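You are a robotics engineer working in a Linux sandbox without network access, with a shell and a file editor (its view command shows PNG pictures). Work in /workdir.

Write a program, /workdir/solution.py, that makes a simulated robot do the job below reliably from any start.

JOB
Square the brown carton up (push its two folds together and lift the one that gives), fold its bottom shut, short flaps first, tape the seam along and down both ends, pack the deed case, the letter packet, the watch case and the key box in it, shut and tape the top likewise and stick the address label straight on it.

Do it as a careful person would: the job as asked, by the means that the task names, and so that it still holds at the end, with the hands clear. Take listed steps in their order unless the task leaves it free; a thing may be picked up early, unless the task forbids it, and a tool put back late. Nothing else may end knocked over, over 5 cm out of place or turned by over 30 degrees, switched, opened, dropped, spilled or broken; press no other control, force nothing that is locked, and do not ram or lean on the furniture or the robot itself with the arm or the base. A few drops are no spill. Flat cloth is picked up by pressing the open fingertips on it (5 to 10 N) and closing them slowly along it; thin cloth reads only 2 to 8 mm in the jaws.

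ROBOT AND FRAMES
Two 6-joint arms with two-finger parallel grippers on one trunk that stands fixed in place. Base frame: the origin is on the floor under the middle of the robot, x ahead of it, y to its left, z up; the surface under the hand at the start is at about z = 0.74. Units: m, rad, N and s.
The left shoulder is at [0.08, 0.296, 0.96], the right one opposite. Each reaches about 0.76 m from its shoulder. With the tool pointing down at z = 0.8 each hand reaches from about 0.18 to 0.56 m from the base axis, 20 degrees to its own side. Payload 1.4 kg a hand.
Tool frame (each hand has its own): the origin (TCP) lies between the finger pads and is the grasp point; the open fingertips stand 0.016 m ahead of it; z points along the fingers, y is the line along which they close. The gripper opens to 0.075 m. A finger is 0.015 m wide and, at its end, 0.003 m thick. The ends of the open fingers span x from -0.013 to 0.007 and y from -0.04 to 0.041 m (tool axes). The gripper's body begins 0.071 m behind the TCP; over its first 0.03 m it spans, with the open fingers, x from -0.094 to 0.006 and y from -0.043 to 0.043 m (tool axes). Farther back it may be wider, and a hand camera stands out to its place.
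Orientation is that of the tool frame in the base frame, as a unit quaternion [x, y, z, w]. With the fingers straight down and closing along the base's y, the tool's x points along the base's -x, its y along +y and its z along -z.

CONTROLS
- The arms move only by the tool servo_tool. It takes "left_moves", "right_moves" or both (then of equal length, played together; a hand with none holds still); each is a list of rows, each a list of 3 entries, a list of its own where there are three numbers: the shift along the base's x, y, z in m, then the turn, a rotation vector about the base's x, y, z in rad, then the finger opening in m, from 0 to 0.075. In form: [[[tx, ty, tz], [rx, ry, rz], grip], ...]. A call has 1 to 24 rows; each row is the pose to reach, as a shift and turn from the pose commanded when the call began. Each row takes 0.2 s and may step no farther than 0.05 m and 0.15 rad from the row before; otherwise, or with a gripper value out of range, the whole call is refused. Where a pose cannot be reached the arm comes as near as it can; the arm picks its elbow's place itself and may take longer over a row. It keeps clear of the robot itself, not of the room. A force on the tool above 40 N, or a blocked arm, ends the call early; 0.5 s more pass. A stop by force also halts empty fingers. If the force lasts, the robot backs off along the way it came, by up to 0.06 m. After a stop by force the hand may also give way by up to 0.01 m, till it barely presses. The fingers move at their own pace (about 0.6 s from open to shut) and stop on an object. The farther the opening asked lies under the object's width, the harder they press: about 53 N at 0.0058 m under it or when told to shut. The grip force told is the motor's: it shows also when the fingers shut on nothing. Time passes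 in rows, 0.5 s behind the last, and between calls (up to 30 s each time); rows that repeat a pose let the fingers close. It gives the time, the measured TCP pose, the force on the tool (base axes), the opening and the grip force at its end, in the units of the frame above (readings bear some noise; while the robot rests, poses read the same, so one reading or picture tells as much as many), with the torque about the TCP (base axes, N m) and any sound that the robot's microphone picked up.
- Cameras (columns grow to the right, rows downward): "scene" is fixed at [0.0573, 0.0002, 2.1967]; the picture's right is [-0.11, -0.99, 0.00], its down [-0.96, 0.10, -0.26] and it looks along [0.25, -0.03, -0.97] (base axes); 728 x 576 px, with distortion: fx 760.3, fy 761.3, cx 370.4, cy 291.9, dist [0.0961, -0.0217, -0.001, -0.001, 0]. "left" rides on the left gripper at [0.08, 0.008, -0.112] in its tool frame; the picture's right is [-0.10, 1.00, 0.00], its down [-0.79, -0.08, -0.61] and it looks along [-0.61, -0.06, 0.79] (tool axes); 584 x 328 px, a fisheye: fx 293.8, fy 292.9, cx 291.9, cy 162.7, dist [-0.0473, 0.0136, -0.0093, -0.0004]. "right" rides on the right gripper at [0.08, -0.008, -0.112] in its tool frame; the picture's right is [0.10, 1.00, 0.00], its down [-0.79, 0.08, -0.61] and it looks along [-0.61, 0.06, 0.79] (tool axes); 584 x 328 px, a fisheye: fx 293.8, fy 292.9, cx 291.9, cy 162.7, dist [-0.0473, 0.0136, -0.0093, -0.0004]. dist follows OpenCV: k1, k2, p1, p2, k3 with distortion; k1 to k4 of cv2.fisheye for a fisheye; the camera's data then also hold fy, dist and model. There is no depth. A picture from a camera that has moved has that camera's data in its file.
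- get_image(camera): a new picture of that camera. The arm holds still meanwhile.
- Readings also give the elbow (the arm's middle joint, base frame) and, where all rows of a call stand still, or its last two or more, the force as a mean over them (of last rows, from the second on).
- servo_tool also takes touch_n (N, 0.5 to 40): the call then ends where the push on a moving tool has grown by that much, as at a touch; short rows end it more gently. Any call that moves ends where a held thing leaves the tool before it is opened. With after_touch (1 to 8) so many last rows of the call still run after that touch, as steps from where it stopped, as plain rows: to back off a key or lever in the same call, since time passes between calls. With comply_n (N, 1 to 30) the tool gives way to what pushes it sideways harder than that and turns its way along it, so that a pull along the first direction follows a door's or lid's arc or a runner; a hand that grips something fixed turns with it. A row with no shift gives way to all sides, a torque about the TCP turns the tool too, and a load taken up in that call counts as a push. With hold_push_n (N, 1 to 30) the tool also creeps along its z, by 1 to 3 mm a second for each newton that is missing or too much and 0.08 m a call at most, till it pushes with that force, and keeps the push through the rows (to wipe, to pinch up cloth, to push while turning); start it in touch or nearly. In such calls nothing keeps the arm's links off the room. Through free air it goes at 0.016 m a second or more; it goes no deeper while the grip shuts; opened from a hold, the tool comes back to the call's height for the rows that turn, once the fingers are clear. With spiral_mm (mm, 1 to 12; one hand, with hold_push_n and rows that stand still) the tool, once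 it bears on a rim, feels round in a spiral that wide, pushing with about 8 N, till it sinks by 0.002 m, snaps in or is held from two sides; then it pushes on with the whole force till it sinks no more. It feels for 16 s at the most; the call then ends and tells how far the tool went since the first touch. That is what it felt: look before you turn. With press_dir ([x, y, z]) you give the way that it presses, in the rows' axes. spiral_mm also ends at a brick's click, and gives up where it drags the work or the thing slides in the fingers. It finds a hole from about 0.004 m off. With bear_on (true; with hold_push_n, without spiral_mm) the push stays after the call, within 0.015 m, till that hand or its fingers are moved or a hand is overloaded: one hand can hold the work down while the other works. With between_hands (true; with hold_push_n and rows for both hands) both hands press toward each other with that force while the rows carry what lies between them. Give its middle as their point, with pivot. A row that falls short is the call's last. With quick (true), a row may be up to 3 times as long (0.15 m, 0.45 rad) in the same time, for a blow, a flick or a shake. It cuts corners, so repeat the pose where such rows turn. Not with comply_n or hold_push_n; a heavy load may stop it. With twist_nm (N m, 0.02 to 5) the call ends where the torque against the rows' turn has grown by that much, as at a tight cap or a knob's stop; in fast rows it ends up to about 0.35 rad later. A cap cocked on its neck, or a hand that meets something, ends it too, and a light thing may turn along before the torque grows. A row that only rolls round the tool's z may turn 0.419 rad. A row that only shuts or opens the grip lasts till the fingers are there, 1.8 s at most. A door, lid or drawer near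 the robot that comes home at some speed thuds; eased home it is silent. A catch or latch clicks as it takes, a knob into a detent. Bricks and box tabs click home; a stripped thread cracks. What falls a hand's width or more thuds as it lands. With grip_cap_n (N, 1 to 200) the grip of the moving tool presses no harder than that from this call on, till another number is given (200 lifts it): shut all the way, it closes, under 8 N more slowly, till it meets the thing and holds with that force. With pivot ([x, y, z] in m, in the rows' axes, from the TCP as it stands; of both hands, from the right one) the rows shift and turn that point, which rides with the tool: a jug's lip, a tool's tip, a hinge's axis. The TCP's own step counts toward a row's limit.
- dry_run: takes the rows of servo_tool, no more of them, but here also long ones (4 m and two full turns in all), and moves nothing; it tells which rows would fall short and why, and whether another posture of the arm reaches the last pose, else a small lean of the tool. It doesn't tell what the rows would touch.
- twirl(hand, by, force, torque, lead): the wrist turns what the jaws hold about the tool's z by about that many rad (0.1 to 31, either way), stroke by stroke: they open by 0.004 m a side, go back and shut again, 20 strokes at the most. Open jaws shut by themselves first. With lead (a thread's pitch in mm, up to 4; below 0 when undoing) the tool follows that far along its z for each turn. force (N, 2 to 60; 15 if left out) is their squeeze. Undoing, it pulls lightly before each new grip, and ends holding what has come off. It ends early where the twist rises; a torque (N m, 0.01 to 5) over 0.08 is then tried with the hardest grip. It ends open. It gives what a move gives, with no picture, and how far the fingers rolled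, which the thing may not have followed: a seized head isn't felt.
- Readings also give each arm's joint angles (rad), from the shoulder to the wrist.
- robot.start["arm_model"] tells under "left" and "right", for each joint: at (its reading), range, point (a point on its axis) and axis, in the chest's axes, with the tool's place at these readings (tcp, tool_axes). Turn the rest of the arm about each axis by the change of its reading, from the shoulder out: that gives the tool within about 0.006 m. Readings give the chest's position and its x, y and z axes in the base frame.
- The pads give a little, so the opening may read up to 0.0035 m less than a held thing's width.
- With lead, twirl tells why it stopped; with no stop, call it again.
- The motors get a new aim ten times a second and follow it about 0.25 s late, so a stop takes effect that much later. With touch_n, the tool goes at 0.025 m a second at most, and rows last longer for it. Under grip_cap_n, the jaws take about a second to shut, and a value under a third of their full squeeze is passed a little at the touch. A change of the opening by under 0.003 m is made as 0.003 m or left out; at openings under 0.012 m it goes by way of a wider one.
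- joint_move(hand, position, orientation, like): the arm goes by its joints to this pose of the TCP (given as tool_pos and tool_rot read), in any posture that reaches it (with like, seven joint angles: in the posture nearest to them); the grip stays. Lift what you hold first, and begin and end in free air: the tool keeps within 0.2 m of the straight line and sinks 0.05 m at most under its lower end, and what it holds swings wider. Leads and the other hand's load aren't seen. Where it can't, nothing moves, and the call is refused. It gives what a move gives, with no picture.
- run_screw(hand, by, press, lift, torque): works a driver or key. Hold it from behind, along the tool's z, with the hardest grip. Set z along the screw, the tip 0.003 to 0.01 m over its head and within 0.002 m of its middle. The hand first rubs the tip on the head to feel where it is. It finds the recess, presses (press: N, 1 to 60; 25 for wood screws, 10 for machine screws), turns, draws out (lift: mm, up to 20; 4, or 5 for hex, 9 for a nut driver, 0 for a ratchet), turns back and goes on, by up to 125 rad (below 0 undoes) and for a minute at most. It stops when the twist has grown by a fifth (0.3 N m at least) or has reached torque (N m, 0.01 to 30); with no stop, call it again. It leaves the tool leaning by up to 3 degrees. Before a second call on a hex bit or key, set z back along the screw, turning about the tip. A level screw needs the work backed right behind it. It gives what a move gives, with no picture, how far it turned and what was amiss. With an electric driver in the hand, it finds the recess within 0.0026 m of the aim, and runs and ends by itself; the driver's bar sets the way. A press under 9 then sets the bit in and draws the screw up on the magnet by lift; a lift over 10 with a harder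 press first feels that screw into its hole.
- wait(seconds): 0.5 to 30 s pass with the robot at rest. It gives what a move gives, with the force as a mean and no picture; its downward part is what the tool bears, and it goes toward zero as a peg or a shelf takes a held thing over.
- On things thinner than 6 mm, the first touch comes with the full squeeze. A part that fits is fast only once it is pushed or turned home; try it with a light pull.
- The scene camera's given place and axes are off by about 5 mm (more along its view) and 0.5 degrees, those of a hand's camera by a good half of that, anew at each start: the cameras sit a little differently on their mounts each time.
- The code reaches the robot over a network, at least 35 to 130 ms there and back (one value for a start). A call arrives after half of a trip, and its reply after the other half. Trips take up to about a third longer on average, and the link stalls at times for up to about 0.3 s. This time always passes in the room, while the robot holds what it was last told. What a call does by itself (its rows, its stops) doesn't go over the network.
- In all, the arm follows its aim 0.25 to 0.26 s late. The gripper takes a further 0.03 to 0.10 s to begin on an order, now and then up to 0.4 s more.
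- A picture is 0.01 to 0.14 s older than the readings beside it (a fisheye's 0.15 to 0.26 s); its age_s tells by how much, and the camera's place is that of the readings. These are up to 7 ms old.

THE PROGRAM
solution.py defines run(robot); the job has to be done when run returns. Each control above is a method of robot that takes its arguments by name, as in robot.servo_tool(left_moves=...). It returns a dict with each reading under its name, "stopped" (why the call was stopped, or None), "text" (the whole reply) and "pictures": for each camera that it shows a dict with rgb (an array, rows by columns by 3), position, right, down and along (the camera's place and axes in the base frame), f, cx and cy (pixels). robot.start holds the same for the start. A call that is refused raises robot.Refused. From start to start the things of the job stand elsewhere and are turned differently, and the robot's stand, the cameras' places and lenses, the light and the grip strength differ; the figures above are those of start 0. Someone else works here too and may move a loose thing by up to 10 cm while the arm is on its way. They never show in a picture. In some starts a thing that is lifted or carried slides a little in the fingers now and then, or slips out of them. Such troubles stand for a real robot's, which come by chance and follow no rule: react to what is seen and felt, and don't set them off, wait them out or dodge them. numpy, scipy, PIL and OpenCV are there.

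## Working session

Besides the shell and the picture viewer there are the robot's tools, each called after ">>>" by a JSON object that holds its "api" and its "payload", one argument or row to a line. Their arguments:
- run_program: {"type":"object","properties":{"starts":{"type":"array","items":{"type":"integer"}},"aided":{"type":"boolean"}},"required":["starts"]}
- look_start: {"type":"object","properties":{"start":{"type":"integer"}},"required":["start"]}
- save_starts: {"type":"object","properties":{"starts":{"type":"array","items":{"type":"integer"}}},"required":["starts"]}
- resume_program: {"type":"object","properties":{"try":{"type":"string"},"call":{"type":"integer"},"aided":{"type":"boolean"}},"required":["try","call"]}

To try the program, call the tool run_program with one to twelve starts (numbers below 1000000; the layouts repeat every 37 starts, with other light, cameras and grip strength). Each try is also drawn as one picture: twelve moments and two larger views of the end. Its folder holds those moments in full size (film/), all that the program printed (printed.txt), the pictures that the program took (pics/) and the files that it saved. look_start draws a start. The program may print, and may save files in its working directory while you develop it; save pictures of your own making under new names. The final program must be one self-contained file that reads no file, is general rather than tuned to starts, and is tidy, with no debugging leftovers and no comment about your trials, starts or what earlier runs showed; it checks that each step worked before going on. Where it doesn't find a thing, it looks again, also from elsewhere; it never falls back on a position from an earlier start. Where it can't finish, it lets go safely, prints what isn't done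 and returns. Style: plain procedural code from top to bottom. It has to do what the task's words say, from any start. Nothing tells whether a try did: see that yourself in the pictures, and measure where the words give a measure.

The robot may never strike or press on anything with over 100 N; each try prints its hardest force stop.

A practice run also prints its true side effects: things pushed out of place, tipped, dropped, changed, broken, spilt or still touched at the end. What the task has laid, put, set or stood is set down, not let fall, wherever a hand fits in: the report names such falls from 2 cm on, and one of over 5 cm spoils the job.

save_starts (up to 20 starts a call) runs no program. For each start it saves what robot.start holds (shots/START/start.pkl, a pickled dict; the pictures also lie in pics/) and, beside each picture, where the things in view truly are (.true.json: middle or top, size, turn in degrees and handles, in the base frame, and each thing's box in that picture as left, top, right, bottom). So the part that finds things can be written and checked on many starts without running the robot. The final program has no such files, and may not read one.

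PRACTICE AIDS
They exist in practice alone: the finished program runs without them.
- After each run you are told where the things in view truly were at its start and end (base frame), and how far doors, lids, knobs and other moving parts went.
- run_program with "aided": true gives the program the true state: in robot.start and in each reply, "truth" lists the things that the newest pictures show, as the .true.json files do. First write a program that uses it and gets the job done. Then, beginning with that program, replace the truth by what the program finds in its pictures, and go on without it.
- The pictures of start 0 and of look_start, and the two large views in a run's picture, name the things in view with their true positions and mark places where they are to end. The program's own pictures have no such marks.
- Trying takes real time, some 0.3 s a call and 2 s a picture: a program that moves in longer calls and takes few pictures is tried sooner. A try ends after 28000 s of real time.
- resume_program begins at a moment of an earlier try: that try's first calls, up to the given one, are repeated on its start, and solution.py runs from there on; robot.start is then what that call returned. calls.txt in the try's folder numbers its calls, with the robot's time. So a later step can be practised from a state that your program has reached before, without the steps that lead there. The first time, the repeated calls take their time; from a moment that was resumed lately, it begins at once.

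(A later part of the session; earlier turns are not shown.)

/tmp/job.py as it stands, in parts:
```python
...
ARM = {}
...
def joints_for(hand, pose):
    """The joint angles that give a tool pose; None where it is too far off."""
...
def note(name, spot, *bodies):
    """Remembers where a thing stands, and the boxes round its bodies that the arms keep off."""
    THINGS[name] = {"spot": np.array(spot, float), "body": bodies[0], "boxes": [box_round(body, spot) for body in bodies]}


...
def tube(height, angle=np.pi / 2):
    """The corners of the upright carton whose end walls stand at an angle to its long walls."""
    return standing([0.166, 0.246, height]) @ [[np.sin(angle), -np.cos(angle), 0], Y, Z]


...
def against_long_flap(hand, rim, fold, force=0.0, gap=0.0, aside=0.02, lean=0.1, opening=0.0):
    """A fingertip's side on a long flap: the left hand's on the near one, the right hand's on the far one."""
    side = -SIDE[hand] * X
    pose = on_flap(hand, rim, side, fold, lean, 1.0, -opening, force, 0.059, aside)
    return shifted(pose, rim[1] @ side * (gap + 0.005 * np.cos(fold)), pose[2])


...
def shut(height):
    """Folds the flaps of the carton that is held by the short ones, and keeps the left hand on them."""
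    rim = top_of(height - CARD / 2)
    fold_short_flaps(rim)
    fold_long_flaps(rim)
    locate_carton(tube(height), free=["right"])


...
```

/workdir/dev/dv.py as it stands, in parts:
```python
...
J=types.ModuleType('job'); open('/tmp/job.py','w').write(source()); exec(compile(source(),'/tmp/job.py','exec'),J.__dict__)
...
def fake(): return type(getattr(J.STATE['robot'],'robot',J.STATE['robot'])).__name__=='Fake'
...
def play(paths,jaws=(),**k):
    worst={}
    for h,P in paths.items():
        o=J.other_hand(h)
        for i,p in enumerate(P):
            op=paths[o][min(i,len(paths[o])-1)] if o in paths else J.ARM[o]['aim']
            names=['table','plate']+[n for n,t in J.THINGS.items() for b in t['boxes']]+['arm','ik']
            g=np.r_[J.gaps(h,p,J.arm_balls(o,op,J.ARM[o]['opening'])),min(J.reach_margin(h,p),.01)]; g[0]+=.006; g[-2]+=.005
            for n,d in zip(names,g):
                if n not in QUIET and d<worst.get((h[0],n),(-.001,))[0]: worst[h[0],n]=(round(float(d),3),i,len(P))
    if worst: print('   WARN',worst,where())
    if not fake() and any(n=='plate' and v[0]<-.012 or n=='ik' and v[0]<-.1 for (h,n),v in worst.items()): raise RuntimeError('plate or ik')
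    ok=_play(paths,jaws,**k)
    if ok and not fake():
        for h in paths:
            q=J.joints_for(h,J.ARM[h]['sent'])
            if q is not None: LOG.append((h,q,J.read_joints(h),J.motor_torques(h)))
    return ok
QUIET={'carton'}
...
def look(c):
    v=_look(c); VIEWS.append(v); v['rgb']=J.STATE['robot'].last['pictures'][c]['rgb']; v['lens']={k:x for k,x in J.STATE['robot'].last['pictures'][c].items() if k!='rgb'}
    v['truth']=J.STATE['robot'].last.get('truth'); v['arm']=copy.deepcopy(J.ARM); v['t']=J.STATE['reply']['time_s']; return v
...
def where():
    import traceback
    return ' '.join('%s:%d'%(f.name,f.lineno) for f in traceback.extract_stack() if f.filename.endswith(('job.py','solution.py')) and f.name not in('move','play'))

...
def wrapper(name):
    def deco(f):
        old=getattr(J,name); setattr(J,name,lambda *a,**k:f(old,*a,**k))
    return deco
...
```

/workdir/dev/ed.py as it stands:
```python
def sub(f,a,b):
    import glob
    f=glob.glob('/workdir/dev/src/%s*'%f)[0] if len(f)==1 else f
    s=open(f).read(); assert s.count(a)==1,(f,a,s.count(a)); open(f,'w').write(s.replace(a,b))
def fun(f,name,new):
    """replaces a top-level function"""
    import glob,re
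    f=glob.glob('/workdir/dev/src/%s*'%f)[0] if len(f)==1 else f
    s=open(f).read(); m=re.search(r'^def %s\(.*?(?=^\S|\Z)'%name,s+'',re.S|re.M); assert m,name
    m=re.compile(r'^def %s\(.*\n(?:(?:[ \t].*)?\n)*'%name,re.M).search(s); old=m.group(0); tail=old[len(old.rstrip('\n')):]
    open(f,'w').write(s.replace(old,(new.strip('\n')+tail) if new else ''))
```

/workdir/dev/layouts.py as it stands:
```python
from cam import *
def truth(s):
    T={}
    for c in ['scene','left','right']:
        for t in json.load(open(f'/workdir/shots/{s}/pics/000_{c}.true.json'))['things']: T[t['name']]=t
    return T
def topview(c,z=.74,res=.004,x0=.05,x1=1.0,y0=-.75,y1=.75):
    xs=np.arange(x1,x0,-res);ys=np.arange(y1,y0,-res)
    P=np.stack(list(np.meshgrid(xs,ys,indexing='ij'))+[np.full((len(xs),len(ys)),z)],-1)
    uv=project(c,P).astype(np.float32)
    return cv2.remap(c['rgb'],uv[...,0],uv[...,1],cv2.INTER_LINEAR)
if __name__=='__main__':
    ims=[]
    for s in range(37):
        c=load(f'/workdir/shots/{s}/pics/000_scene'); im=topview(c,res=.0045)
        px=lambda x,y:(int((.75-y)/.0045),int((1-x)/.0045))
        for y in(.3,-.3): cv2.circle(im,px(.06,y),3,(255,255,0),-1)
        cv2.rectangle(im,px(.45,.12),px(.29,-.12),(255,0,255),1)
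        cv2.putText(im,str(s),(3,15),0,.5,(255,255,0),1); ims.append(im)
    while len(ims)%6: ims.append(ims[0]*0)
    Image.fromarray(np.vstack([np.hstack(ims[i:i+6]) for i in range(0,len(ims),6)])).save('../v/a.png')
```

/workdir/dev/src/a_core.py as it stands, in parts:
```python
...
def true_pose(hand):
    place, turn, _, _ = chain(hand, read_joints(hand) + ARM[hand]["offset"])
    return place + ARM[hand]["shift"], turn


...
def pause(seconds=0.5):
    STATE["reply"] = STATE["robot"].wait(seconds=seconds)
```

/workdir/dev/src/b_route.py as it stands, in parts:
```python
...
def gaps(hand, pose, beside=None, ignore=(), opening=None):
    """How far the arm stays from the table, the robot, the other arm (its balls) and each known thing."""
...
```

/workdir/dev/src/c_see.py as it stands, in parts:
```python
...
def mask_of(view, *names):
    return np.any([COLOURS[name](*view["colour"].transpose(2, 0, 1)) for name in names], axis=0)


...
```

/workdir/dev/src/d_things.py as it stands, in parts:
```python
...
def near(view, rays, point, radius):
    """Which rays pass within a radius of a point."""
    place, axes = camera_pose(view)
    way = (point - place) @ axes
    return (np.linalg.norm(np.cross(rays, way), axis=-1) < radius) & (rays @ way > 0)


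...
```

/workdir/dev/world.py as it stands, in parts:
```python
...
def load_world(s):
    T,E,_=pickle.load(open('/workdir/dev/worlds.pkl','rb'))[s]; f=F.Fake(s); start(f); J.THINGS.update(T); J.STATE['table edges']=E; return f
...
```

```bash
    poses = packing_poses(hand, name, spot_of("carton"), grip, *BERTHS[name][:2])
    travel({hand: poses[0]}, 0.7)
    expect_carton()
    put_good(hand, name, poses)


def pack():
    for name in BERTHS:
        persist(pack_one, name, tries=6)
''')
sub('h','''def on_good(''','''# Where the goods go: how far from the seam, how high over the table, and how far from its middle each is gripped.
BERTHS = {"deed case": (0.036, 0.008, 0.015), "letter packet": (-0.03, 0.008, 0),
          "watch case": (-0.03, 0.032, 0), "key box": (0.036, 0.044, 0)}


def on_good(''')
open('dev/src/i_label.py','a').write('''

def label_spot(carton):
    """Where the label belongs: lengthwise on the far long flap."""
    turn = wrap(carton[2], np.pi)
    return np.array([*placed(0.036 * X, [*carton[:2], turn])[:2], turn - np.pi / 2])


def label_poses(grip, carton):
    """The left hand's poses at the feeder and over the carton."""
    feeder, height = spot_of("feeder"), FEEDER[2] + 0.004
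    taking = [on_label(feeder, height + up, grip, back, dip)
              for up, back, dip in ((0, 0.05, 0), (0, 0, 0), (0.008, 0, 0), (0.03, 0, -0.1), (0.06, 0, -0.2), (0.12, 0, -0.25))]
    laying = [on_label(label_spot(carton), BOTH_ENDS_SHUT + up, grip, 0, -0.05) for up in (0.08, 0.008, 0.013)]
    return taking, laying


def pressing(along, force=0.0, above=0.0):
    """The right fingertips side by side on the label."""
    middle, axes = top_of(BOTH_ENDS_SHUT)
    return tip_pose(middle + axes @ [0.036, along, above + 0.002], axes @ axes_from(0.6 * Y - 0.8 * Z, -Y), -force * Z)


def label_choice():
    """The left hand's grip on the label, and the carton's spot, that leave most room."""
    def score(choice):
        taking, laying = label_poses(*choice)
        return min(0.02, room("left", taking + laying, 0.03, ["feeder", "carton"])) - 0.005 * choice[1][2]

    grips = [(swing, tilt, side) for tilt in (0.4, 0.5) for swing in (0, 0.4, -0.4) for side in (-1, 1)]
    return max(itertools.product(grips, [STATE["work spot"] + turn * Z for turn in (0, 0.7)]), key=score)


def take_label(grip):
    locate("feeder")
    eyes = [placed(np.array([back, 0, 0.22]), spot_of("feeder")) for back in (-0.17, -0.22, -0.27, -0.12)]
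    set_opening(["left"], OPEN)
    if look_from("left", eyes, placed(FEEDER * Z - 0.02 * X, spot_of("feeder"))):
        expect("left", "feeder")
    taking, laying = label_poses(grip, spot_of("carton"))
    set_opening(["left"], 0.03)
    travel({"left": taking[0]})
    move({"left": taking[1:2]}, 0.01)
    set_opening(["left"], 0)
    move({"left": taking[2:]}, 0.005)
    travel({"left": laying[0]}, 0.6)
    pause()
    view, tool = look("left"), true_pose("left")
    if mask_of(view, "white")[near(view, view["rays"], tool[0] + tool[1] @ [0, 0, 0.05], 0.03)].mean() < 0.03:
        raise Trouble("the label is not between the fingers")


def stick_label():
    grip, stand = label_choice()
    persist(turn_to, stand + round(spot_of("carton")[2] / np.pi) * np.pi * Z, BOTH_ENDS_SHUT)
    persist(take_label, grip)
    locate_carton(tube(BOTH_ENDS_SHUT), free=["right"])
    _, laying = label_poses(grip, spot_of("carton"))
    set_opening(["right"], 0.045)
    travel({"right": pressing(-0.1, 0, 0.06)})
    move({"left": laying[:2]}, 0.005)
    move({"right": [pressing(-0.03, 0, 0.01)]}, 0.015)
    move({"right": [pressing(-0.03), pressing(-0.03, 6)]}, 0.004)
    move({"left": laying[2:]}, 0.002, jaws={"left": 0.01})
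    back = -unit(laying[2][1] @ Z * [1, 1, 0])
    move({"left": [shifted(laying[2], 0.03 * back)]}, 0.004)
    move({"left": [shifted(laying[2], 0.06 * back + 0.06 * Z)]})
    park(["left"])
    move({"right": [pressing(0.05, 4), pressing(0.05, 0, 0.006)]}, 0.008)
    move({"right": [pressing(along, force, above) for along in np.linspace(0.048, -0.048, 6)
                    for force, above in ((0, 0.006), (0, 0), (6, 0), (12, 0), (12, 0), (0, 0), (0, 0.006))]}, 0.01)
    move({"right": [pressing(-0.1, 0, 0.08)]})
    park()
    locate_carton(tube(BOTH_ENDS_SHUT))
    middle, axes = top_of(BOTH_ENDS_SHUT)
    if share_of(look("scene"), "white", middle + 0.036 * axes @ X, axes, (0.025, 0.04)) < 0.6:
        raise Trouble("the label does not lie on the carton")
''')
open('dev/src/j_run.py','w').write('''

# ---------------------------------------------------------------- the job

def area(spot, x, y):
    """A low box on the table, between two x and two y about a spot."""
    return box_round(np.array([x, y, (0, 0.06)]).T, spot)


def plan_work():
    """Chooses where the carton is opened and where it is to stand, and the room that is kept free for that."""
    start, edge = spot_of("carton"), STATE["table edges"][0, 0]
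    STATE["turning x"] = min([0.455] + [THINGS[name]["spot"][0] - 0.26 for name in THINGS if name == "poster"])
    for y in np.arange(np.clip(start[1], 0, 0.1), -0.11, -0.01):
        flat = np.array([np.clip(start[0], 0.42, STATE["turning x"] - 0.005), y, 0])
        balls = arm_balls("left", folds_held(flat, 0, gap=0.02)["left"], 0), (placed(FLAT, flat), 0.02)
        if min(box_gap(*some, box) for some in balls for box in THINGS["feeder"]["boxes"]) > 0.025:
            break
    work = np.array([max(0.41, edge + 0.09), np.clip(flat[1] - 0.04, -0.05, 0.03), 0])
    kept = [box_round(FLAT, spot) for spot in np.linspace(start, flat, 4)[1:]]
    kept += [area(flat, (-0.12, 0.1), (-0.39, 0.17)), area(work, (-0.14, 0.19), (-0.19, 0.18))]
    STATE.update({"opening spot": flat, "work spot": work, "kept free": kept})


def plan_gun_stand():
    """Chooses where the gun is to lie, turned so that it can be taken in the grip for taping."""
    grip = max(CARRYING_GRIPS, key=lambda grip: min(0.025, gun_room(spot_of("gun"), grip)))
    loose = ["gun", "carton", *GOODS]

    def score(spot):
        free = min(within_table(placed(ROLL.mean(0), spot)) - 0.025, within_table(placed(ROLLER, spot)) + 0.01,
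                   clearance("gun", spot, STATE["kept free"] + boxes_but("gun", *GOODS)) + 0.01)
        if free < 0:
            return free - 1
        free = min(0.03, free, gun_room(spot, grip, loose), gun_room(spot, gun_grip(*TAPING_GRIP), loose))
        return free - 0.008 * any(in_guns_way(name, spot) for name in GOODS)

    spots = itertools.product(np.arange(0.25, 0.53, 0.02), np.arange(-0.4, -0.7, -0.02), np.arange(0.4, 1.9, 0.15))
    STATE["gun's stand"] = max(np.array(list(spots)), key=score)
    STATE["kept free"] += gun_areas(STATE["gun's stand"])


def gun_areas(spot):
    """The room that the lying gun and the hand on it need."""
    return [area(spot, (-0.02, 0.155), (-0.065, 0.065)), area(spot, (-0.155, 0), (-0.06, 0.03))]


def in_guns_way(name, spot):
    return clearance(name, spot_of(name), gun_areas(spot)) < 0.012


def make_room():
    """Moves the gun, and those goods that are in the way, out of the room that the work needs."""
    plan_work()
    plan_gun_stand()
    waiting = [name for name in GOODS if clearance(name, spot_of(name), STATE["kept free"]) < 0.012]
    for name in waiting * 2:
        if name in waiting and persist(put_aside, name):
            waiting.remove(name)
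    persist(move_gun, STATE["gun's stand"])


def return_gun():
    """Puts the gun back where it lay at first; the carton is slid aside if it stands in the way."""
    home, start, body = STATE["gun's home"], spot_of("carton"), tube(BOTH_ENDS_SHUT)
    centres, radii = balls_of("gun", home)

    def score(spot):
        feeder = min(box_gap(placed(body * [1, t, 0.3], spot), 0, box) for t in (0.5, 1) for box in THINGS["feeder"]["boxes"])
        return min(0.03, box_gap(centres, radii, box_round(body, spot)) - 0.025, feeder) - 0.02 * apart(spot, start)

    spots = [start] + [np.array([x, y, start[2]]) for x in (STATE["work spot"][0], max(0.36, STATE["table edges"][0, 0] + 0.09))
                       for y in np.arange(start[1], 0.24, 0.02)]
    persist(turn_to, max(spots, key=score), BOTH_ENDS_SHUT)
    park()
    persist(move_gun, home)
    park()


def look_round():
    persist(survey)
    persist(calibrate, tries=3)
    persist(survey)


def give_up():
    """Sets down what the hands hold and takes them out of the way, as far as that can be done."""
    for step in (lambda: withdraw(HANDS), lay_goods_down, lay_gun_down, park):
        try:
            step()
        except (Trouble, STATE["robot"].Refused) as trouble:
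            print("While letting go: %s." % trouble)


def run(robot):
    begin(robot)
    steps = [("find the things", look_round),
             ("make room", make_room),
             ("square the carton up", square_up),
             ("fold the bottom shut", lambda: shut(ONE_END_SHUT)),
             ("tape the bottom", lambda: tape_seam(ONE_END_SHUT)),
             ("turn the carton over", turn_over),
             ("pack the goods", pack),
             ("fold the top shut", shut_top),
             ("tape the top", lambda: tape_seam(BOTH_ENDS_SHUT)),
             ("stick the label on", stick_label),
             ("put the tape gun back", return_gun)]
    for done, (_, step) in enumerate(steps):
        try:
            step()
        except (Trouble, robot.Refused) as trouble:
            give_up()
            print("Stopped because %s. Not done: %s." % (trouble, ", ".join(name for name, _ in steps[done:])))
            return
    print("The carton is packed, taped and labelled.")
''')
EOF
python /tmp/e.py && sed -i 's/elif not J.find_flat_carton(v): miss.append(.carton.)/else: J.find_lying_carton(v)/' dev/world.py && python - <<'EOF'
import sys; sys.path.insert(0,'/workdir/dev')
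from ed import *
sub('dev/world.py',"""    else: miss.append('gun')""","""    else:
        c=J.spot_of('carton'); g=np.array([J.STATE['table edges'][0,0]+.21,c[1]-.3,.05])
        while J.clearance('gun',g,J.THINGS['carton']['boxes'])<.025: g[1]-=.005
        J.note_gun(g)""")
EOF
python dev/world.py
cat > dev/plans.py <<'EOF'
"""runs the whole job on the kinematic stand-in for some layouts"""
import sys,time; sys.path.insert(0,'/workdir/dev')
from world import *
import dv
ims=[]; last=sys.argv[2] if len(sys.argv)>2 else 'return_gun'
for s in eval(sys.argv[1]):
    J.STATE.clear(); load_world(s); t0=time.time(); before=dict(J.THINGS); print('==',s)
    try:
        for name,step in dv.STEPS[1:]:
            step()
            if name=='make_room':
                im=draw(s,{'k':{'boxes':J.STATE['kept free']}},fill=False); draw(s,before,im,False); ims.append(draw(s,None,im))
                print('   flat',J.STATE['opening spot'],'work',J.STATE['work spot'],'gun',J.STATE["gun's stand"],'%.3f'%J.gun_room(J.STATE["gun's stand"],J.gun_grip(*J.TAPING_GRIP)))
            if name==last: break
    except J.Trouble as e: print('   TROUBLE',name,e)
    print('   t %.0f cpu %.0f'%(J.STATE['reply']['time_s'],time.time()-t0))
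sheet(ims,4)
EOF
cat >> dev/dv.py <<'EOF'

STEPS=[('look_round',J.look_round),('make_room',J.make_room),('square_up',J.square_up),('bottom',lambda:J.shut(J.ONE_END_SHUT)),('tape1',lambda:J.tape_seam(J.ONE_END_SHUT)),
 ('turn_over',J.turn_over),('pack',J.pack),('top',J.shut_top),('tape2',lambda:J.tape_seam(J.BOTH_ENDS_SHUT)),('label',J.stick_label),('return_gun',J.return_gun)]
def wrapper(name):
    def deco(f):
        old=getattr(J,name); setattr(J,name,lambda *a,**k:f(old,*a,**k))
    return deco
def now(): return 't%.0f'%J.STATE['reply']['time_s']
@wrapper('look')
def _(old,c): return {'camera':c} if fake() and J.THINGS else old(c)
@wrapper('find_lying_carton')
def _(old,v):
    if fake() and 'rays' not in v:
        if J.STATE.pop('dragged',0): J.note('carton',J.STATE['opening spot'],J.FLAT)
        return .035
    r=old(v); t=TR.get('brown carton')
    if not fake(): print('  lying',now(),r,J.spot_of('carton'),'true',t and (t['centre'],t['yaw']))
    return r
@wrapper('drag')
def _(old,ways):
    J.STATE['dragged']=len(ways)==2
    if len(ways)==1: print('  drag',*ways,[w[0][0] for w in ways.values()])
    old(ways)
@wrapper('share_of')
def _(old,v,colour,*a):
    if fake(): return 1
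    r=old(v,colour,*a); print('  share',v['camera'],colour,'%.2f'%r); return r
@wrapper('grip_as_seen')
def _(old):
    if fake(): return J.gun_grip(*J.TAPING_GRIP)
    try: return old()
    finally: print('  grip',J.STATE['fit'])
@wrapper('put_aside')
def _(old,n):
    a=J.spot_of(n) if n in J.THINGS else None; r=old(n); print('  aside',n,a,r and J.spot_of(n)); return r
@wrapper('persist')
def _(old,step,*a,**k):
    def loud(*a):
        try: return step(*a)
        except J.Trouble as e:
            import traceback
            print('  !!',now(),step.__name__,str(e)[:150],' '.join('%s:%d'%(f.name,f.lineno) for f in traceback.extract_tb(e.__traceback__) if f.filename.endswith('job.py') and f.name not in('move','play'))); raise
    return old(loud,*a,**dict(k,tries=1) if fake() else k)
EOF
sed -i "s/r\['text'\]='time_s'/r['text']='time_s heard: rip'/" dev/fake.py; sed -i "s/if 'heard: rip' in l: print('rip',end=' '); continue/if 'heard: rip' in l: continue/" dev/dv.py
python dev/plans.py 'range(12)' make_room
```

```text
== 0
   WARN {('l', 'letter packet'): (-0.017, 0, 1)} make_room:1787 persist:414 put_aside:1600 take_good:1528 set_opening:302
  aside letter packet [ 0.272  0.271 -1.431] [ 0.29   0.45  -1.038]
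   WARN {('r', 'gun'): (-0.013, 6, 7)} make_room:1789 persist:414 move_gun:1429 take_gun:1339
   WARN {('r', 'gun'): (-0.019, 0, 1)} make_room:1789 persist:414 move_gun:1429 take_gun:1340 set_opening:302
   flat [0.42 0.1  0.  ] work [0.41 0.03 0.  ] gun [ 0.29 -0.42  0.85] 0.009
   t 36 cpu 6
== 1
   WARN {('l', 'key box'): (-0.018, 0, 1)} make_room:1787 persist:414 put_aside:1600 take_good:1528 set_opening:302
  aside key box [0.5   0.28  2.321] [0.39  0.45  2.714]
   WARN {('r', 'gun'): (-0.007, 6, 7)} make_room:1789 persist:414 move_gun:1429 take_gun:1339
   WARN {('r', 'gun'): (-0.018, 0, 1)} make_room:1789 persist:414 move_gun:1429 take_gun:1340 set_opening:302
   flat [0.442 0.072 0.   ] work [0.41 0.03 0.  ] gun [ 0.33 -0.44  0.85] 0.048
   t 36 cpu 4
== 2
   WARN {('r', 'gun'): (-0.013, 6, 7)} make_room:1789 persist:414 move_gun:1429 take_gun:1339
   WARN {('r', 'gun'): (-0.019, 0, 1)} make_room:1789 persist:414 move_gun:1429 take_gun:1340 set_opening:302
   WARN {('r', 'deed case'): (-0.003, 0, 5)} make_room:1789 persist:414 move_gun:1429 take_gun:1346
   flat [0.45  0.046 0.   ] work [0.41  0.006 0.   ] gun [ 0.33 -0.46  0.7 ] 0.036
   t 15 cpu 4
== 3
   WARN {('r', 'gun'): (-0.013, 6, 7)} make_room:1789 persist:414 move_gun:1429 take_gun:1339
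   WARN {('r', 'gun'): (-0.019, 0, 1)} make_room:1789 persist:414 move_gun:1429 take_gun:1340 set_opening:302
   flat [ 0.45 -0.    0.  ] work [ 0.41 -0.04  0.  ] gun [ 0.31 -0.5   0.55] 0.034
   t 16 cpu 2
== 4
   WARN {('r', 'deed case'): (-0.017, 0, 1)} make_room:1787 persist:414 put_aside:1600 take_good:1528 set_opening:302
  aside deed case [ 0.449 -0.537  2.234] [ 0.44  -0.65   2.627]
   WARN {('r', 'gun'): (-0.013, 6, 7)} make_room:1789 persist:414 move_gun:1429 take_gun:1339
   WARN {('r', 'gun'): (-0.019, 0, 1)} make_room:1789 persist:414 move_gun:1429 take_gun:1340 set_opening:302
   flat [ 0.45 -0.    0.  ] work [ 0.41 -0.04  0.  ] gun [ 0.33 -0.5   0.7 ] 0.046
   t 34 cpu 3
== 5
  drag left [array([0.454, 0.266, 0.832])]
  aside key box [ 0.46   0.266 -1.396] [ 0.415  0.3   -1.396]
   WARN {('r', 'gun'): (-0.013, 6, 7)} make_room:1789 persist:414 move_gun:1429 take_gun:1339
   WARN {('r', 'gun'): (-0.019, 0, 1)} make_room:1789 persist:414 move_gun:1429 take_gun:1340 set_opening:302
   flat [0.42  0.049 0.   ] work [0.41  0.009 0.   ] gun [ 0.37 -0.62  0.4 ] 0.027
   t 29 cpu 17
== 6
   WARN {('l', 'letter packet'): (-0.017, 0, 1)} make_room:1787 persist:414 put_aside:1600 take_good:1528 set_opening:302
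  aside letter packet [ 0.335  0.188 -1.134] [ 0.34   0.275 -1.134]
   WARN {('r', 'gun'): (-0.013, 6, 7)} make_room:1789 persist:414 move_gun:1429 take_gun:1339
   WARN {('r', 'gun'): (-0.019, 0, 1)} make_room:1789 persist:414 move_gun:1429 take_gun:1340 set_opening:302
   flat [0.45 0.   0.  ] work [ 0.41 -0.04  0.  ] gun [ 0.33 -0.5   0.7 ] 0.047
   t 34 cpu 2
== 7
   WARN {('r', 'gun'): (-0.007, 6, 7)} make_room:1789 persist:414 move_gun:1429 take_gun:1339
   WARN {('r', 'gun'): (-0.018, 0, 1)} make_room:1789 persist:414 move_gun:1429 take_gun:1340 set_opening:302
   flat [0.45 0.1  0.  ] work [0.421 0.03  0.   ] gun [ 0.37 -0.42  0.85] 0.033
   t 17 cpu 3
== 8
   WARN {('r', 'gun'): (-0.007, 6, 7)} make_room:1789 persist:414 move_gun:1429 take_gun:1339
   WARN {('r', 'gun'): (-0.018, 0, 1)} make_room:1789 persist:414 move_gun:1429 take_gun:1340 set_opening:302
   flat [0.45 0.1  0.  ] work [0.42 0.03 0.  ] gun [ 0.37 -0.42  0.85] 0.033
   t 17 cpu 2
== 9
   WARN {('r', 'gun'): (-0.013, 6, 7)} make_room:1789 persist:414 move_gun:1429 take_gun:1339
   WARN {('r', 'gun'): (-0.019, 0, 1)} make_room:1789 persist:414 move_gun:1429 take_gun:1340 set_opening:302
   flat [ 0.448 -0.012  0.   ] work [ 0.41 -0.05  0.  ] gun [ 0.31 -0.5   0.55] 0.034
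   t 16 cpu 2
== 10
   WARN {('l', 'key box'): (-0.019, 0, 1)} make_room:1787 persist:414 put_aside:1600 take_good:1528 set_opening:302
  aside key box [ 0.556  0.214 -1.257] [ 0.465  0.625 -0.079]
   WARN {('r', 'gun'): (-0.013, 6, 7)} make_room:1789 persist:414 move_gun:1429 take_gun:1339
   WARN {('r', 'gun'): (-0.019, 0, 1)} make_room:1789 persist:414 move_gun:1429 take_gun:1340 set_opening:302
   flat [0.42 0.1  0.  ] work [0.41 0.03 0.  ] gun [ 0.37 -0.5   0.7 ] 0.038
   t 40 cpu 7
== 11
   WARN {('r', 'gun'): (-0.013, 6, 7)} make_room:1789 persist:414 move_gun:1429 take_gun:1339
   WARN {('r', 'gun'): (-0.019, 0, 1)} make_room:1789 persist:414 move_gun:1429 take_gun:1340 set_opening:302
   flat [0.42 0.1  0.  ] work [0.41 0.03 0.  ] gun [ 0.31 -0.5   0.55] 0.034
   t 17 cpu 4
```

```bash
cd /workdir; python - <<'EOF'
import sys; sys.path.insert(0,'/workdir/dev')
from ed import *
sub('i','''    pause()
    view, tool = look("left"), true_pose("left")
    if mask_of(view, "white")[near(view, view["rays"], tool[0] + tool[1] @ [0, 0, 0.05], 0.03)].mean() < 0.03:
''','''    if not label_in_hand():
''')
sub('i','''def take_label(''','''def label_in_hand():
    pause()
    view, tool = look("left"), true_pose("left")
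    return mask_of(view, "white")[near(view, view["rays"], tool[0] + tool[1] @ [0, 0, 0.05], 0.03)].mean() > 0.03


def take_label(''')
open('dev/dv.py','a').write('''@wrapper('label_in_hand')
def _(old): return fake() or old()
def quiet(fn,thing):
    @wrapper(fn)
    def _(old,*a):
        n=thing(*a); QUIET.add(n)
        try: return old(*a)
        finally: QUIET.discard(n)
quiet('take_good',lambda h,n,g:n); quiet('take_gun',lambda g:'gun'); quiet('take_label',lambda g:'feeder')
''')
sub('dev/dv.py',"and f.name not in('move','play'))\n\n_find","and f.name not in('move','play','persist','<lambda>'))[-60:]\n\n_find")
sub('dev/dv.py',"(-.001,))[0]","(-.002,))[0]")
EOF
export OMP_NUM_THREADS=1; (python dev/plans.py 'range(0,19)' > /tmp/p1.txt 2>&1 &  python dev/plans.py 'range(19,37)' > /tmp/p2.txt 2>&1; wait); cat /tmp/p1.txt /tmp/p2.txt | grep -v "^   flat\|^   t " | cut -c1-150 | head -120
```

```text
== 0
  aside letter packet [ 0.272  0.271 -1.431] [ 0.29   0.45  -1.038]
   WARN {('r', 'ik'): (-0.024, 7, 8)} shut:1280 fold_short_flaps:1211 fold_short_flap:1202
   WARN {('r', 'ik'): (-0.024, 0, 17)} shut:1280 fold_short_flaps:1211 fold_short_flap:1204
== 1
  aside key box [0.5   0.28  2.321] [0.39  0.45  2.714]
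   WARN {('r', 'ik'): (-0.024, 7, 8)} shut:1280 fold_short_flaps:1211 fold_short_flap:1202
   WARN {('r', 'ik'): (-0.024, 0, 17)} shut:1280 fold_short_flaps:1211 fold_short_flap:1204
  aside deed case [ 0.572 -0.413  2.862] [ 0.54  -0.475  2.862]
== 2
   WARN {('r', 'deed case'): (-0.003, 0, 5)} make_room:1793 move_gun:1429 take_gun:1346
  aside deed case [ 0.571 -0.465 -1.553] [ 0.54  -0.475 -1.553]
  drag left [array([0.682, 0.189, 0.83 ])]
  aside key box [ 0.695  0.185 -1.92 ] [ 0.49   0.3   -1.527]
== 3
   WARN {('r', 'ik'): (-0.059, 10, 11)} square_up:1273 open_carton:1055 stand_up:1006
   WARN {('r', 'ik'): (-0.059, 0, 1)} 1274 bring_square:1264 take_short_flaps:1255 set_opening:302
   WARN {('l', 'ik'): (-0.066, 7, 8)} shut:1280 fold_short_flaps:1218 fold_short_flap:1202
   WARN {('l', 'ik'): (-0.066, 0, 10)} shut:1280 fold_short_flaps:1218 fold_short_flap:1204
  aside deed case [ 0.533 -0.534  0.785] [ 0.54  -0.475  0.785]
  drag left [array([0.641, 0.095, 0.83 ])]
  aside key box [ 0.654  0.092 -2.81 ] [ 0.44  0.25 -2.81]
== 4
  aside deed case [ 0.449 -0.537  2.234] [ 0.44  -0.65   2.627]
   WARN {('r', 'ik'): (-0.059, 10, 11)} square_up:1273 open_carton:1055 stand_up:1006
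   WARN {('r', 'ik'): (-0.059, 0, 1)} 1274 bring_square:1264 take_short_flaps:1255 set_opening:302
   WARN {('l', 'ik'): (-0.066, 7, 8)} shut:1280 fold_short_flaps:1218 fold_short_flap:1202
   WARN {('l', 'ik'): (-0.066, 0, 10)} shut:1280 fold_short_flaps:1218 fold_short_flap:1204
   WARN {('r', 'ik'): (-1.0, 3, 4)} pack:1642 pack_one:1632 take_good:1532
  !! t377 pack_one a place is out of the right arm's reach pack_one:1632 take_good:1532 command_for:197
   TROUBLE pack a place is out of the right arm's reach
== 5
  drag left [array([0.454, 0.266, 0.832])]
  aside key box [ 0.46   0.266 -1.396] [ 0.415  0.3   -1.396]
   WARN {('l', 'plate'): (-0.015, 6, 25)} square_up:1273 open_carton:1054 slide_flat:1048 drag:1037
== 6
  aside letter packet [ 0.335  0.188 -1.134] [ 0.34   0.275 -1.134]
   WARN {('r', 'ik'): (-0.059, 10, 11)} square_up:1273 open_carton:1055 stand_up:1006
   WARN {('r', 'ik'): (-0.059, 0, 1)} 1274 bring_square:1264 take_short_flaps:1255 set_opening:302
   WARN {('l', 'ik'): (-0.066, 7, 8)} shut:1280 fold_short_flaps:1218 fold_short_flap:1202
   WARN {('l', 'ik'): (-0.066, 0, 10)} shut:1280 fold_short_flaps:1218 fold_short_flap:1204
== 7
   WARN {('r', 'ik'): (-0.083, 7, 8)} shut:1280 fold_short_flaps:1211 fold_short_flap:1202
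   WARN {('r', 'ik'): (-0.083, 0, 17)} shut:1280 fold_short_flaps:1211 fold_short_flap:1204
  drag left [array([0.629, 0.29 , 0.832])]
  aside key box [0.639 0.29  0.873] [0.565 0.35  0.873]
== 8
   WARN {('r', 'ik'): (-0.079, 7, 8)} shut:1280 fold_short_flaps:1211 fold_short_flap:1202
   WARN {('r', 'ik'): (-0.079, 0, 17)} shut:1280 fold_short_flaps:1211 fold_short_flap:1204
  aside deed case [ 0.641 -0.36  -3.054] [ 0.54  -0.45  -2.662]
  drag left [array([0.604, 0.591, 0.836])]
  aside watch case [ 0.617  0.595 -0.768] [ 0.54   0.525 -0.375]
   WARN {('l', 'ik'): (-1.0, 3, 4)} pack:1642 pack_one:1632 take_good:1532
  !! t439 pack_one a place is out of the left arm's reach pack_one:1632 take_good:1532 command_for:197
   TROUBLE pack a place is out of the left arm's reach
== 9
   WARN {('r', 'ik'): (-0.08, 10, 11)} square_up:1273 open_carton:1055 stand_up:1006
   WARN {('r', 'ik'): (-0.08, 0, 1)} 1274 bring_square:1264 take_short_flaps:1255 set_opening:302
   TROUBLE bottom there is no free way for the arm
== 10
  aside key box [ 0.556  0.214 -1.257] [ 0.465  0.625 -0.079]
   WARN {('r', 'ik'): (-0.024, 7, 8)} shut:1280 fold_short_flaps:1211 fold_short_flap:1202
   WARN {('r', 'ik'): (-0.024, 0, 17)} shut:1280 fold_short_flaps:1211 fold_short_flap:1204
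  aside deed case [ 0.324 -0.368  0.175] False
== 11
   WARN {('r', 'ik'): (-0.024, 7, 8)} shut:1280 fold_short_flaps:1211 fold_short_flap:1202
   WARN {('r', 'ik'): (-0.024, 0, 17)} shut:1280 fold_short_flaps:1211 fold_short_flap:1204
  aside deed case [ 0.646 -0.389  2.932] [ 0.565 -0.4    2.932]
  drag left [array([0.486, 0.356, 0.832])]
  aside key box [ 0.496  0.358 -1.292] [ 0.465  0.4   -1.292]
== 12
   WARN {('r', 'ik'): (-0.15, 10, 11)} square_up:1273 open_carton:1055 stand_up:1006
   WARN {('r', 'ik'): (-0.15, 0, 1)} 1274 bring_square:1264 take_short_flaps:1255 set_opening:302
   WARN {('r', 'ik'): (-0.004, 0, 31)} e_up:1274 bring_square:1264 take_short_flaps:1256 travel:383
   TROUBLE bottom there is no free way for the arm
== 13
   TROUBLE label there is no free way for the arm
== 14
  aside deed case [ 0.347 -0.553  1.396] [ 0.49  -0.55   1.396]
  aside key box [ 0.635  0.005 -2.531] [ 0.39  -0.625 -2.531]
   WARN {('r', 'ik'): (-0.068, 10, 11)} square_up:1273 open_carton:1055 stand_up:1006
   WARN {('r', 'ik'): (-0.068, 0, 1)} 1274 bring_square:1264 take_short_flaps:1255 set_opening:302
   TROUBLE bottom there is no free way for the arm
== 15
  aside deed case [ 0.462 -0.43  -2.827] [ 0.515 -0.5   -2.435]
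   WARN {('r', 'ik'): (-0.158, 7, 8)} shut:1280 fold_short_flaps:1211 fold_short_flap:1202
   WARN {('r', 'ik'): (-0.158, 0, 17)} shut:1280 fold_short_flaps:1211 fold_short_flap:1204
   WARN {('r', 'ik'): (-1.0, 6, 9)} shut:1281 fold_long_flaps:1234
   TROUBLE bottom a place is out of the right arm's reach
== 16
   WARN {('r', 'ik'): (-0.024, 7, 8)} shut:1280 fold_short_flaps:1211 fold_short_flap:1202
   WARN {('r', 'ik'): (-0.024, 0, 17)} shut:1280 fold_short_flaps:1211 fold_short_flap:1204
== 17
   WARN {('r', 'ik'): (-0.224, 10, 11)} square_up:1273 open_carton:1055 stand_up:1006
   WARN {('r', 'ik'): (-0.224, 0, 1)} 1274 bring_square:1264 take_short_flaps:1255 set_opening:302
  !! t76 <lambda> there is no free way for the arm <lambda>:1274 bring_square:1264 take_short_flaps:1256 travel:378
   TROUBLE square_up there is no free way for the arm
== 18
   WARN {('r', 'ik'): (-0.199, 7, 8)} shut:1280 fold_short_flaps:1211 fold_short_flap:1202
   WARN {('r', 'ik'): (-0.199, 0, 17)} shut:1280 fold_short_flaps:1211 fold_short_flap:1204
   WARN {('r', 'ik'): (-1.0, 5, 9)} shut:1281 fold_long_flaps:1234
   TROUBLE bottom a place is out of the right arm's reach
== 19
   WARN {('r', 'ik'): (-0.024, 7, 8)} shut:1280 fold_short_flaps:1211 fold_short_flap:1202
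   WARN {('r', 'ik'): (-0.024, 0, 17)} shut:1280 fold_short_flaps:1211 fold_short_flap:1204
  drag left [array([0.423, 0.347, 0.832])]
  aside key box [0.429 0.348 1.344] [0.39  0.35  1.344]
== 20
  drag left [array([0.301, 0.366, 0.83 ])]
  aside letter packet [0.306 0.37  0.   ] [ 0.34   0.4   -0.785]
  drag right [array([0.284, 0.27 , 0.83 ])]
  aside key box [ 0.289  0.282 -0.035] [ 0.34   0.275 -0.035]
== 21
  aside deed case [ 0.409 -0.421  1.868] [ 0.515 -0.425  1.868]
  aside key box [0.476 0.309 0.471] [0.365 0.5   0.471]
   WARN {('r', 'ik'): (-0.024, 7, 8)} shut:1280 fold_short_flaps:1211 fold_short_flap:1202
   WARN {('r', 'ik'): (-0.024, 0, 17)} shut:1280 fold_short_flaps:1211 fold_short_flap:1204
  aside deed case [ 0.515 -0.425  1.868] [ 0.54  -0.4    1.868]
== 22
   WARN {('r', 'ik'): (-0.024, 7, 8)} shut:1280 fold_short_flaps:1211 fold_short_flap:1202
```

```bash
cd /workdir; cat > dev/margins.py <<'EOF'
import sys; sys.path.insert(0,'/workdir/dev')
from world import *
import dv,collections
W=collections.OrderedDict(); col=[0]
def play(paths,jaws=(),**k):
    for h,P in paths.items():
        for p in P:
            q=J.joints_for(h,p); m=np.minimum(q-J.JOINT_LOW,J.JOINT_HIGH-q) if q is not None else -np.ones(6)
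            w=W.setdefault((where().split()[-1],h[0]),{}); w[col[0]]=min(w.get(col[0],(9,0)),(m.min(),m.argmin()+1))
        J.ARM[h]['aim']=P[-1]
    return True
J.play=play; J.travel=lambda g,pace=1:play({h:[p] for h,p in g.items()}); J.pinch=lambda h:0; J.locate_carton=lambda *a,**k:0
S=eval(sys.argv[1])
for i,c in enumerate(S):
    load_world(19); col[0]=i; J.note('carton',[*c,0],J.tube(.262)); J.shut(J.ONE_END_SHUT)
print(' '*28,*['%10s'%(c,) for c in S])
for k,w in W.items():
    if min(w.values())[0]<.12: print('%-28s'%' '.join(k),*['  %5.2f q%d  '%w[i] for i in range(len(S))])
EOF
python dev/margins.py '[(.4,0),(.41,.01),(.41,0),(.42,0),(.43,0),(.43,-.01),(.43,-.02)]'; grep -n "" /tmp/job.py | sed -n '1198,1236p' | cut -c1-150
```

```text
                               (0.4, 0) (0.41, 0.01)  (0.41, 0)  (0.42, 0)  (0.43, 0) (0.43, -0.01) (0.43, -0.02)
fold_short_flap:1202 r          0.09 q4      0.04 q4      0.06 q4      0.03 q4     -0.01 q4      0.02 q4      0.04 q4  
fold_short_flap:1202 l          0.09 q4      0.08 q4      0.06 q4      0.03 q4     -0.01 q4     -0.05 q4     -0.09 q4  
fold_short_flap:1204 r          0.09 q4      0.04 q4      0.06 q4      0.03 q4     -0.01 q4      0.02 q4      0.04 q4  
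fold_short_flap:1204 l          0.09 q4      0.08 q4      0.06 q4      0.03 q4     -0.01 q4     -0.05 q4     -0.09 q4  
fold_short_flaps:1215 r         0.30 q4      0.33 q4      0.27 q4      0.24 q4      0.20 q4      0.14 q4      0.07 q4  
fold_short_flap:1201 l          0.17 q4      0.18 q4      0.16 q4      0.15 q4      0.13 q4      0.10 q4      0.07 q4  
fold_long_flaps:1234 r          0.36 q4      0.37 q4      0.33 q4      0.21 q3     -1.00 q1     -1.00 q1     -1.00 q1  
1198:def fold_short_flap(hand, rim, end, aside):
1199:    """Bends the pinched flap in, lets go of it and pushes it on with the outer finger."""
1200:    side = SIDE[hand] * Y
1201:    play({hand: [on_flap(hand, rim, side, fold, -fold) for fold in np.linspace(0, 0.3, 4)]})
1202:    play(braced(hand, [on_flap(hand, rim, side, 0.3 + 0.45 * t, 0.3 * t - 0.3, 0.3 - 0.2 * t, 0.014 + 0.026 * t, 5, 0.05 + 0.015 * t)
1203:                       for t in np.linspace(0, 1, 8)]), {hand: 0.04})
1204:    play(braced(hand, [on_flap(hand, rim, side, fold, np.interp(fold, [0.75, 1.57, 2], [0, 0.2, 0]), 0.1, 0.04, 4.5,
1205:                               np.interp(fold, [1.5, 2.3], [0.065, 0.045]), np.interp(fold, [0.75, 1.6], [0.015, aside]))
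1206:                       for fold in np.arange(0.75, end + 0.01, 0.1)]))
1207:
1208:
1209:def fold_short_flaps(rim):
1210:    """The right flap is creased far enough to stay down; the far long flap then comes over both and traps them."""
1211:    fold_short_flap("right", rim, 2.35, 0.015)
1212:    play(braced("right", [on_flap("right", rim, -Y, fold, 0.2, 0.1, 0.04, 0, 0.06) for fold in np.linspace(2.35, 0.5, 8)]))
1213:    move({"right": [on_flap("right", rim, -Y, 0, 0.3, 0.3, 0.04, reach=0.1),
1214:                    shifted(on_flap("right", rim, -Y, 0, 0.5, 0.3, 0.04, reach=0.08), -0.08 * Y)]})
1215:    travel({"right": on_far_flap(rim, 0, 0.055, 0.145, 1.15)})
1216:    move({"right": [on_far_flap(rim, 0, 0.05, 0.065), on_far_flap(rim, 0, 0.01, 0.065, force=3)]}, 0.012)
1217:    pinch(["right"])
1218:    fold_short_flap("left", rim, 1.65, 0.05)
1219:    play({"right": [on_far_flap(rim, fold, 0.01, 0.065, force=3) for fold in np.linspace(0, 0.75, 9)]})
1220:    move({"left": [on_flap("left", rim, Y, 1.2, 0.3, 0.1, 0.04, 0, 0.065, 0.05),
1221:                   shifted(on_flap("left", rim, Y, 0, 0.5, 0.2, 0.04, reach=0.07, aside=0.04), 0.08 * Y)]})
1222:
1223:
1224:def fold_long_flaps(rim):
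1225:    """Ends with the left hand holding both down."""
1226:    set_opening(["left"], 0)
1227:    travel({"left": against_long_flap("left", rim, 0, gap=0.04)})
1228:    move({"left": [against_long_flap("left", rim, 0)]}, 0.01)
1229:    play(braced("left", [against_long_flap("left", rim, 1.57 * t, 7, lean=0.1 + 0.2 * t, opening=OPEN * t)
1230:                         for t in np.linspace(0, 1, 16)]), {"left": OPEN})
1231:    play({"right": [on_far_flap(rim, fold, 0.02, 0.07) for fold in np.linspace(0.7, 0.25, 5)]}, {"right": 0.02})
1232:    move({"right": [on_far_flap(rim, 0.25, 0.05, 0.08, 1.2), on_far_flap(rim, 0.25, 0.055, 0.15, 1.15)]}, 0.015)
1233:    move({"right": [against_long_flap("right", rim, 0, gap=0.02, aside=0.15, lean=-0.1)]}, jaws={"right": 0})
1234:    move({"right": [against_long_flap("right", rim, 0, gap=0.02), against_long_flap("right", rim, 0.2)]}, 0.02)
1235:    play(braced("right", [against_long_flap("right", rim, fold, 7) for fold in np.linspace(0.2, 1.57, 15)]))
1236:    play({"left": [against_long_flap("left", rim, 1.57, 7, lean=0.3 - 0.4 * min(1, 2 * t), opening=OPEN - 0.055 * t)
```

```bash
cd /workdir; python - <<'EOF'
import sys; sys.path.insert(0,'/workdir/dev')
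from ed import *
sub('f','0.3 - 0.2 * t, 0.014','0.3 - 0.13 * t, 0.014')
sub('f','''np.interp(fold, [0.75, 1.57, 2], [0, 0.2, 0]), 0.1, 0.04, 4.5,
                               np.interp(fold, [1.5, 2.3], [0.065, 0.045]), np.interp(fold, [0.75, 1.6], [0.015, aside]))''','''np.interp(fold, [0.75, 1.57, 2], [0, 0.2, 0]),
                               np.interp(fold, [0.75, 1.1], [0.17, 0.1]), 0.04, 4.5,
                               np.interp(fold, [1.5, 2.3], [0.065, 0.045]), np.interp(fold, [0.75, 1.6], [0.015, aside]))''')
sub('f','against_long_flap("right", rim, 0, gap=0.02), against','against_long_flap("right", rim, 0, gap=0.02, aside=0.035, lean=0), against')
sub('dev/margins.py',"            w=W.set","            if h==L: w=W.setdefault((where().split()[-1],'plate*10'),{}); w[col[0]]=min(w.get(col[0],(9,0)),(10*J.gaps(h,p,opening=.05)[1],0))\n            w=W.set")
EOF
python dev/margins.py '[(.37,-.03),(.38,-.03),(.39,-.04),(.39,-.03),(.4,-.03),(.4,-.02),(.42,0),(.43,0)]'
```

```text
                             (0.37, -0.03) (0.38, -0.03) (0.39, -0.04) (0.39, -0.03) (0.4, -0.03) (0.4, -0.02)  (0.42, 0)  (0.43, 0)
fold_short_flap:1202 r          0.24 q4      0.24 q4      0.25 q5      0.23 q4      0.22 q4      0.20 q4      0.13 q4      0.11 q4  
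fold_short_flap:1202 l          0.11 q4      0.11 q4      0.07 q4      0.10 q4      0.08 q4      0.11 q4      0.13 q4      0.11 q4  
fold_short_flap:1204 r          0.25 q5      0.25 q5      0.25 q5      0.25 q4      0.23 q4      0.22 q4      0.14 q4      0.11 q4  
fold_short_flap:1204 l          0.18 q4      0.17 q4      0.12 q4      0.15 q4      0.12 q4      0.15 q4      0.14 q4      0.11 q4  
fold_short_flaps:1216 r         0.17 q4      0.15 q4      0.07 q4      0.13 q4      0.11 q4      0.17 q4      0.24 q4      0.20 q4  
fold_short_flap:1201 l          0.12 q4      0.11 q4      0.07 q4      0.10 q4      0.09 q4      0.12 q4      0.15 q4      0.13 q4  
```

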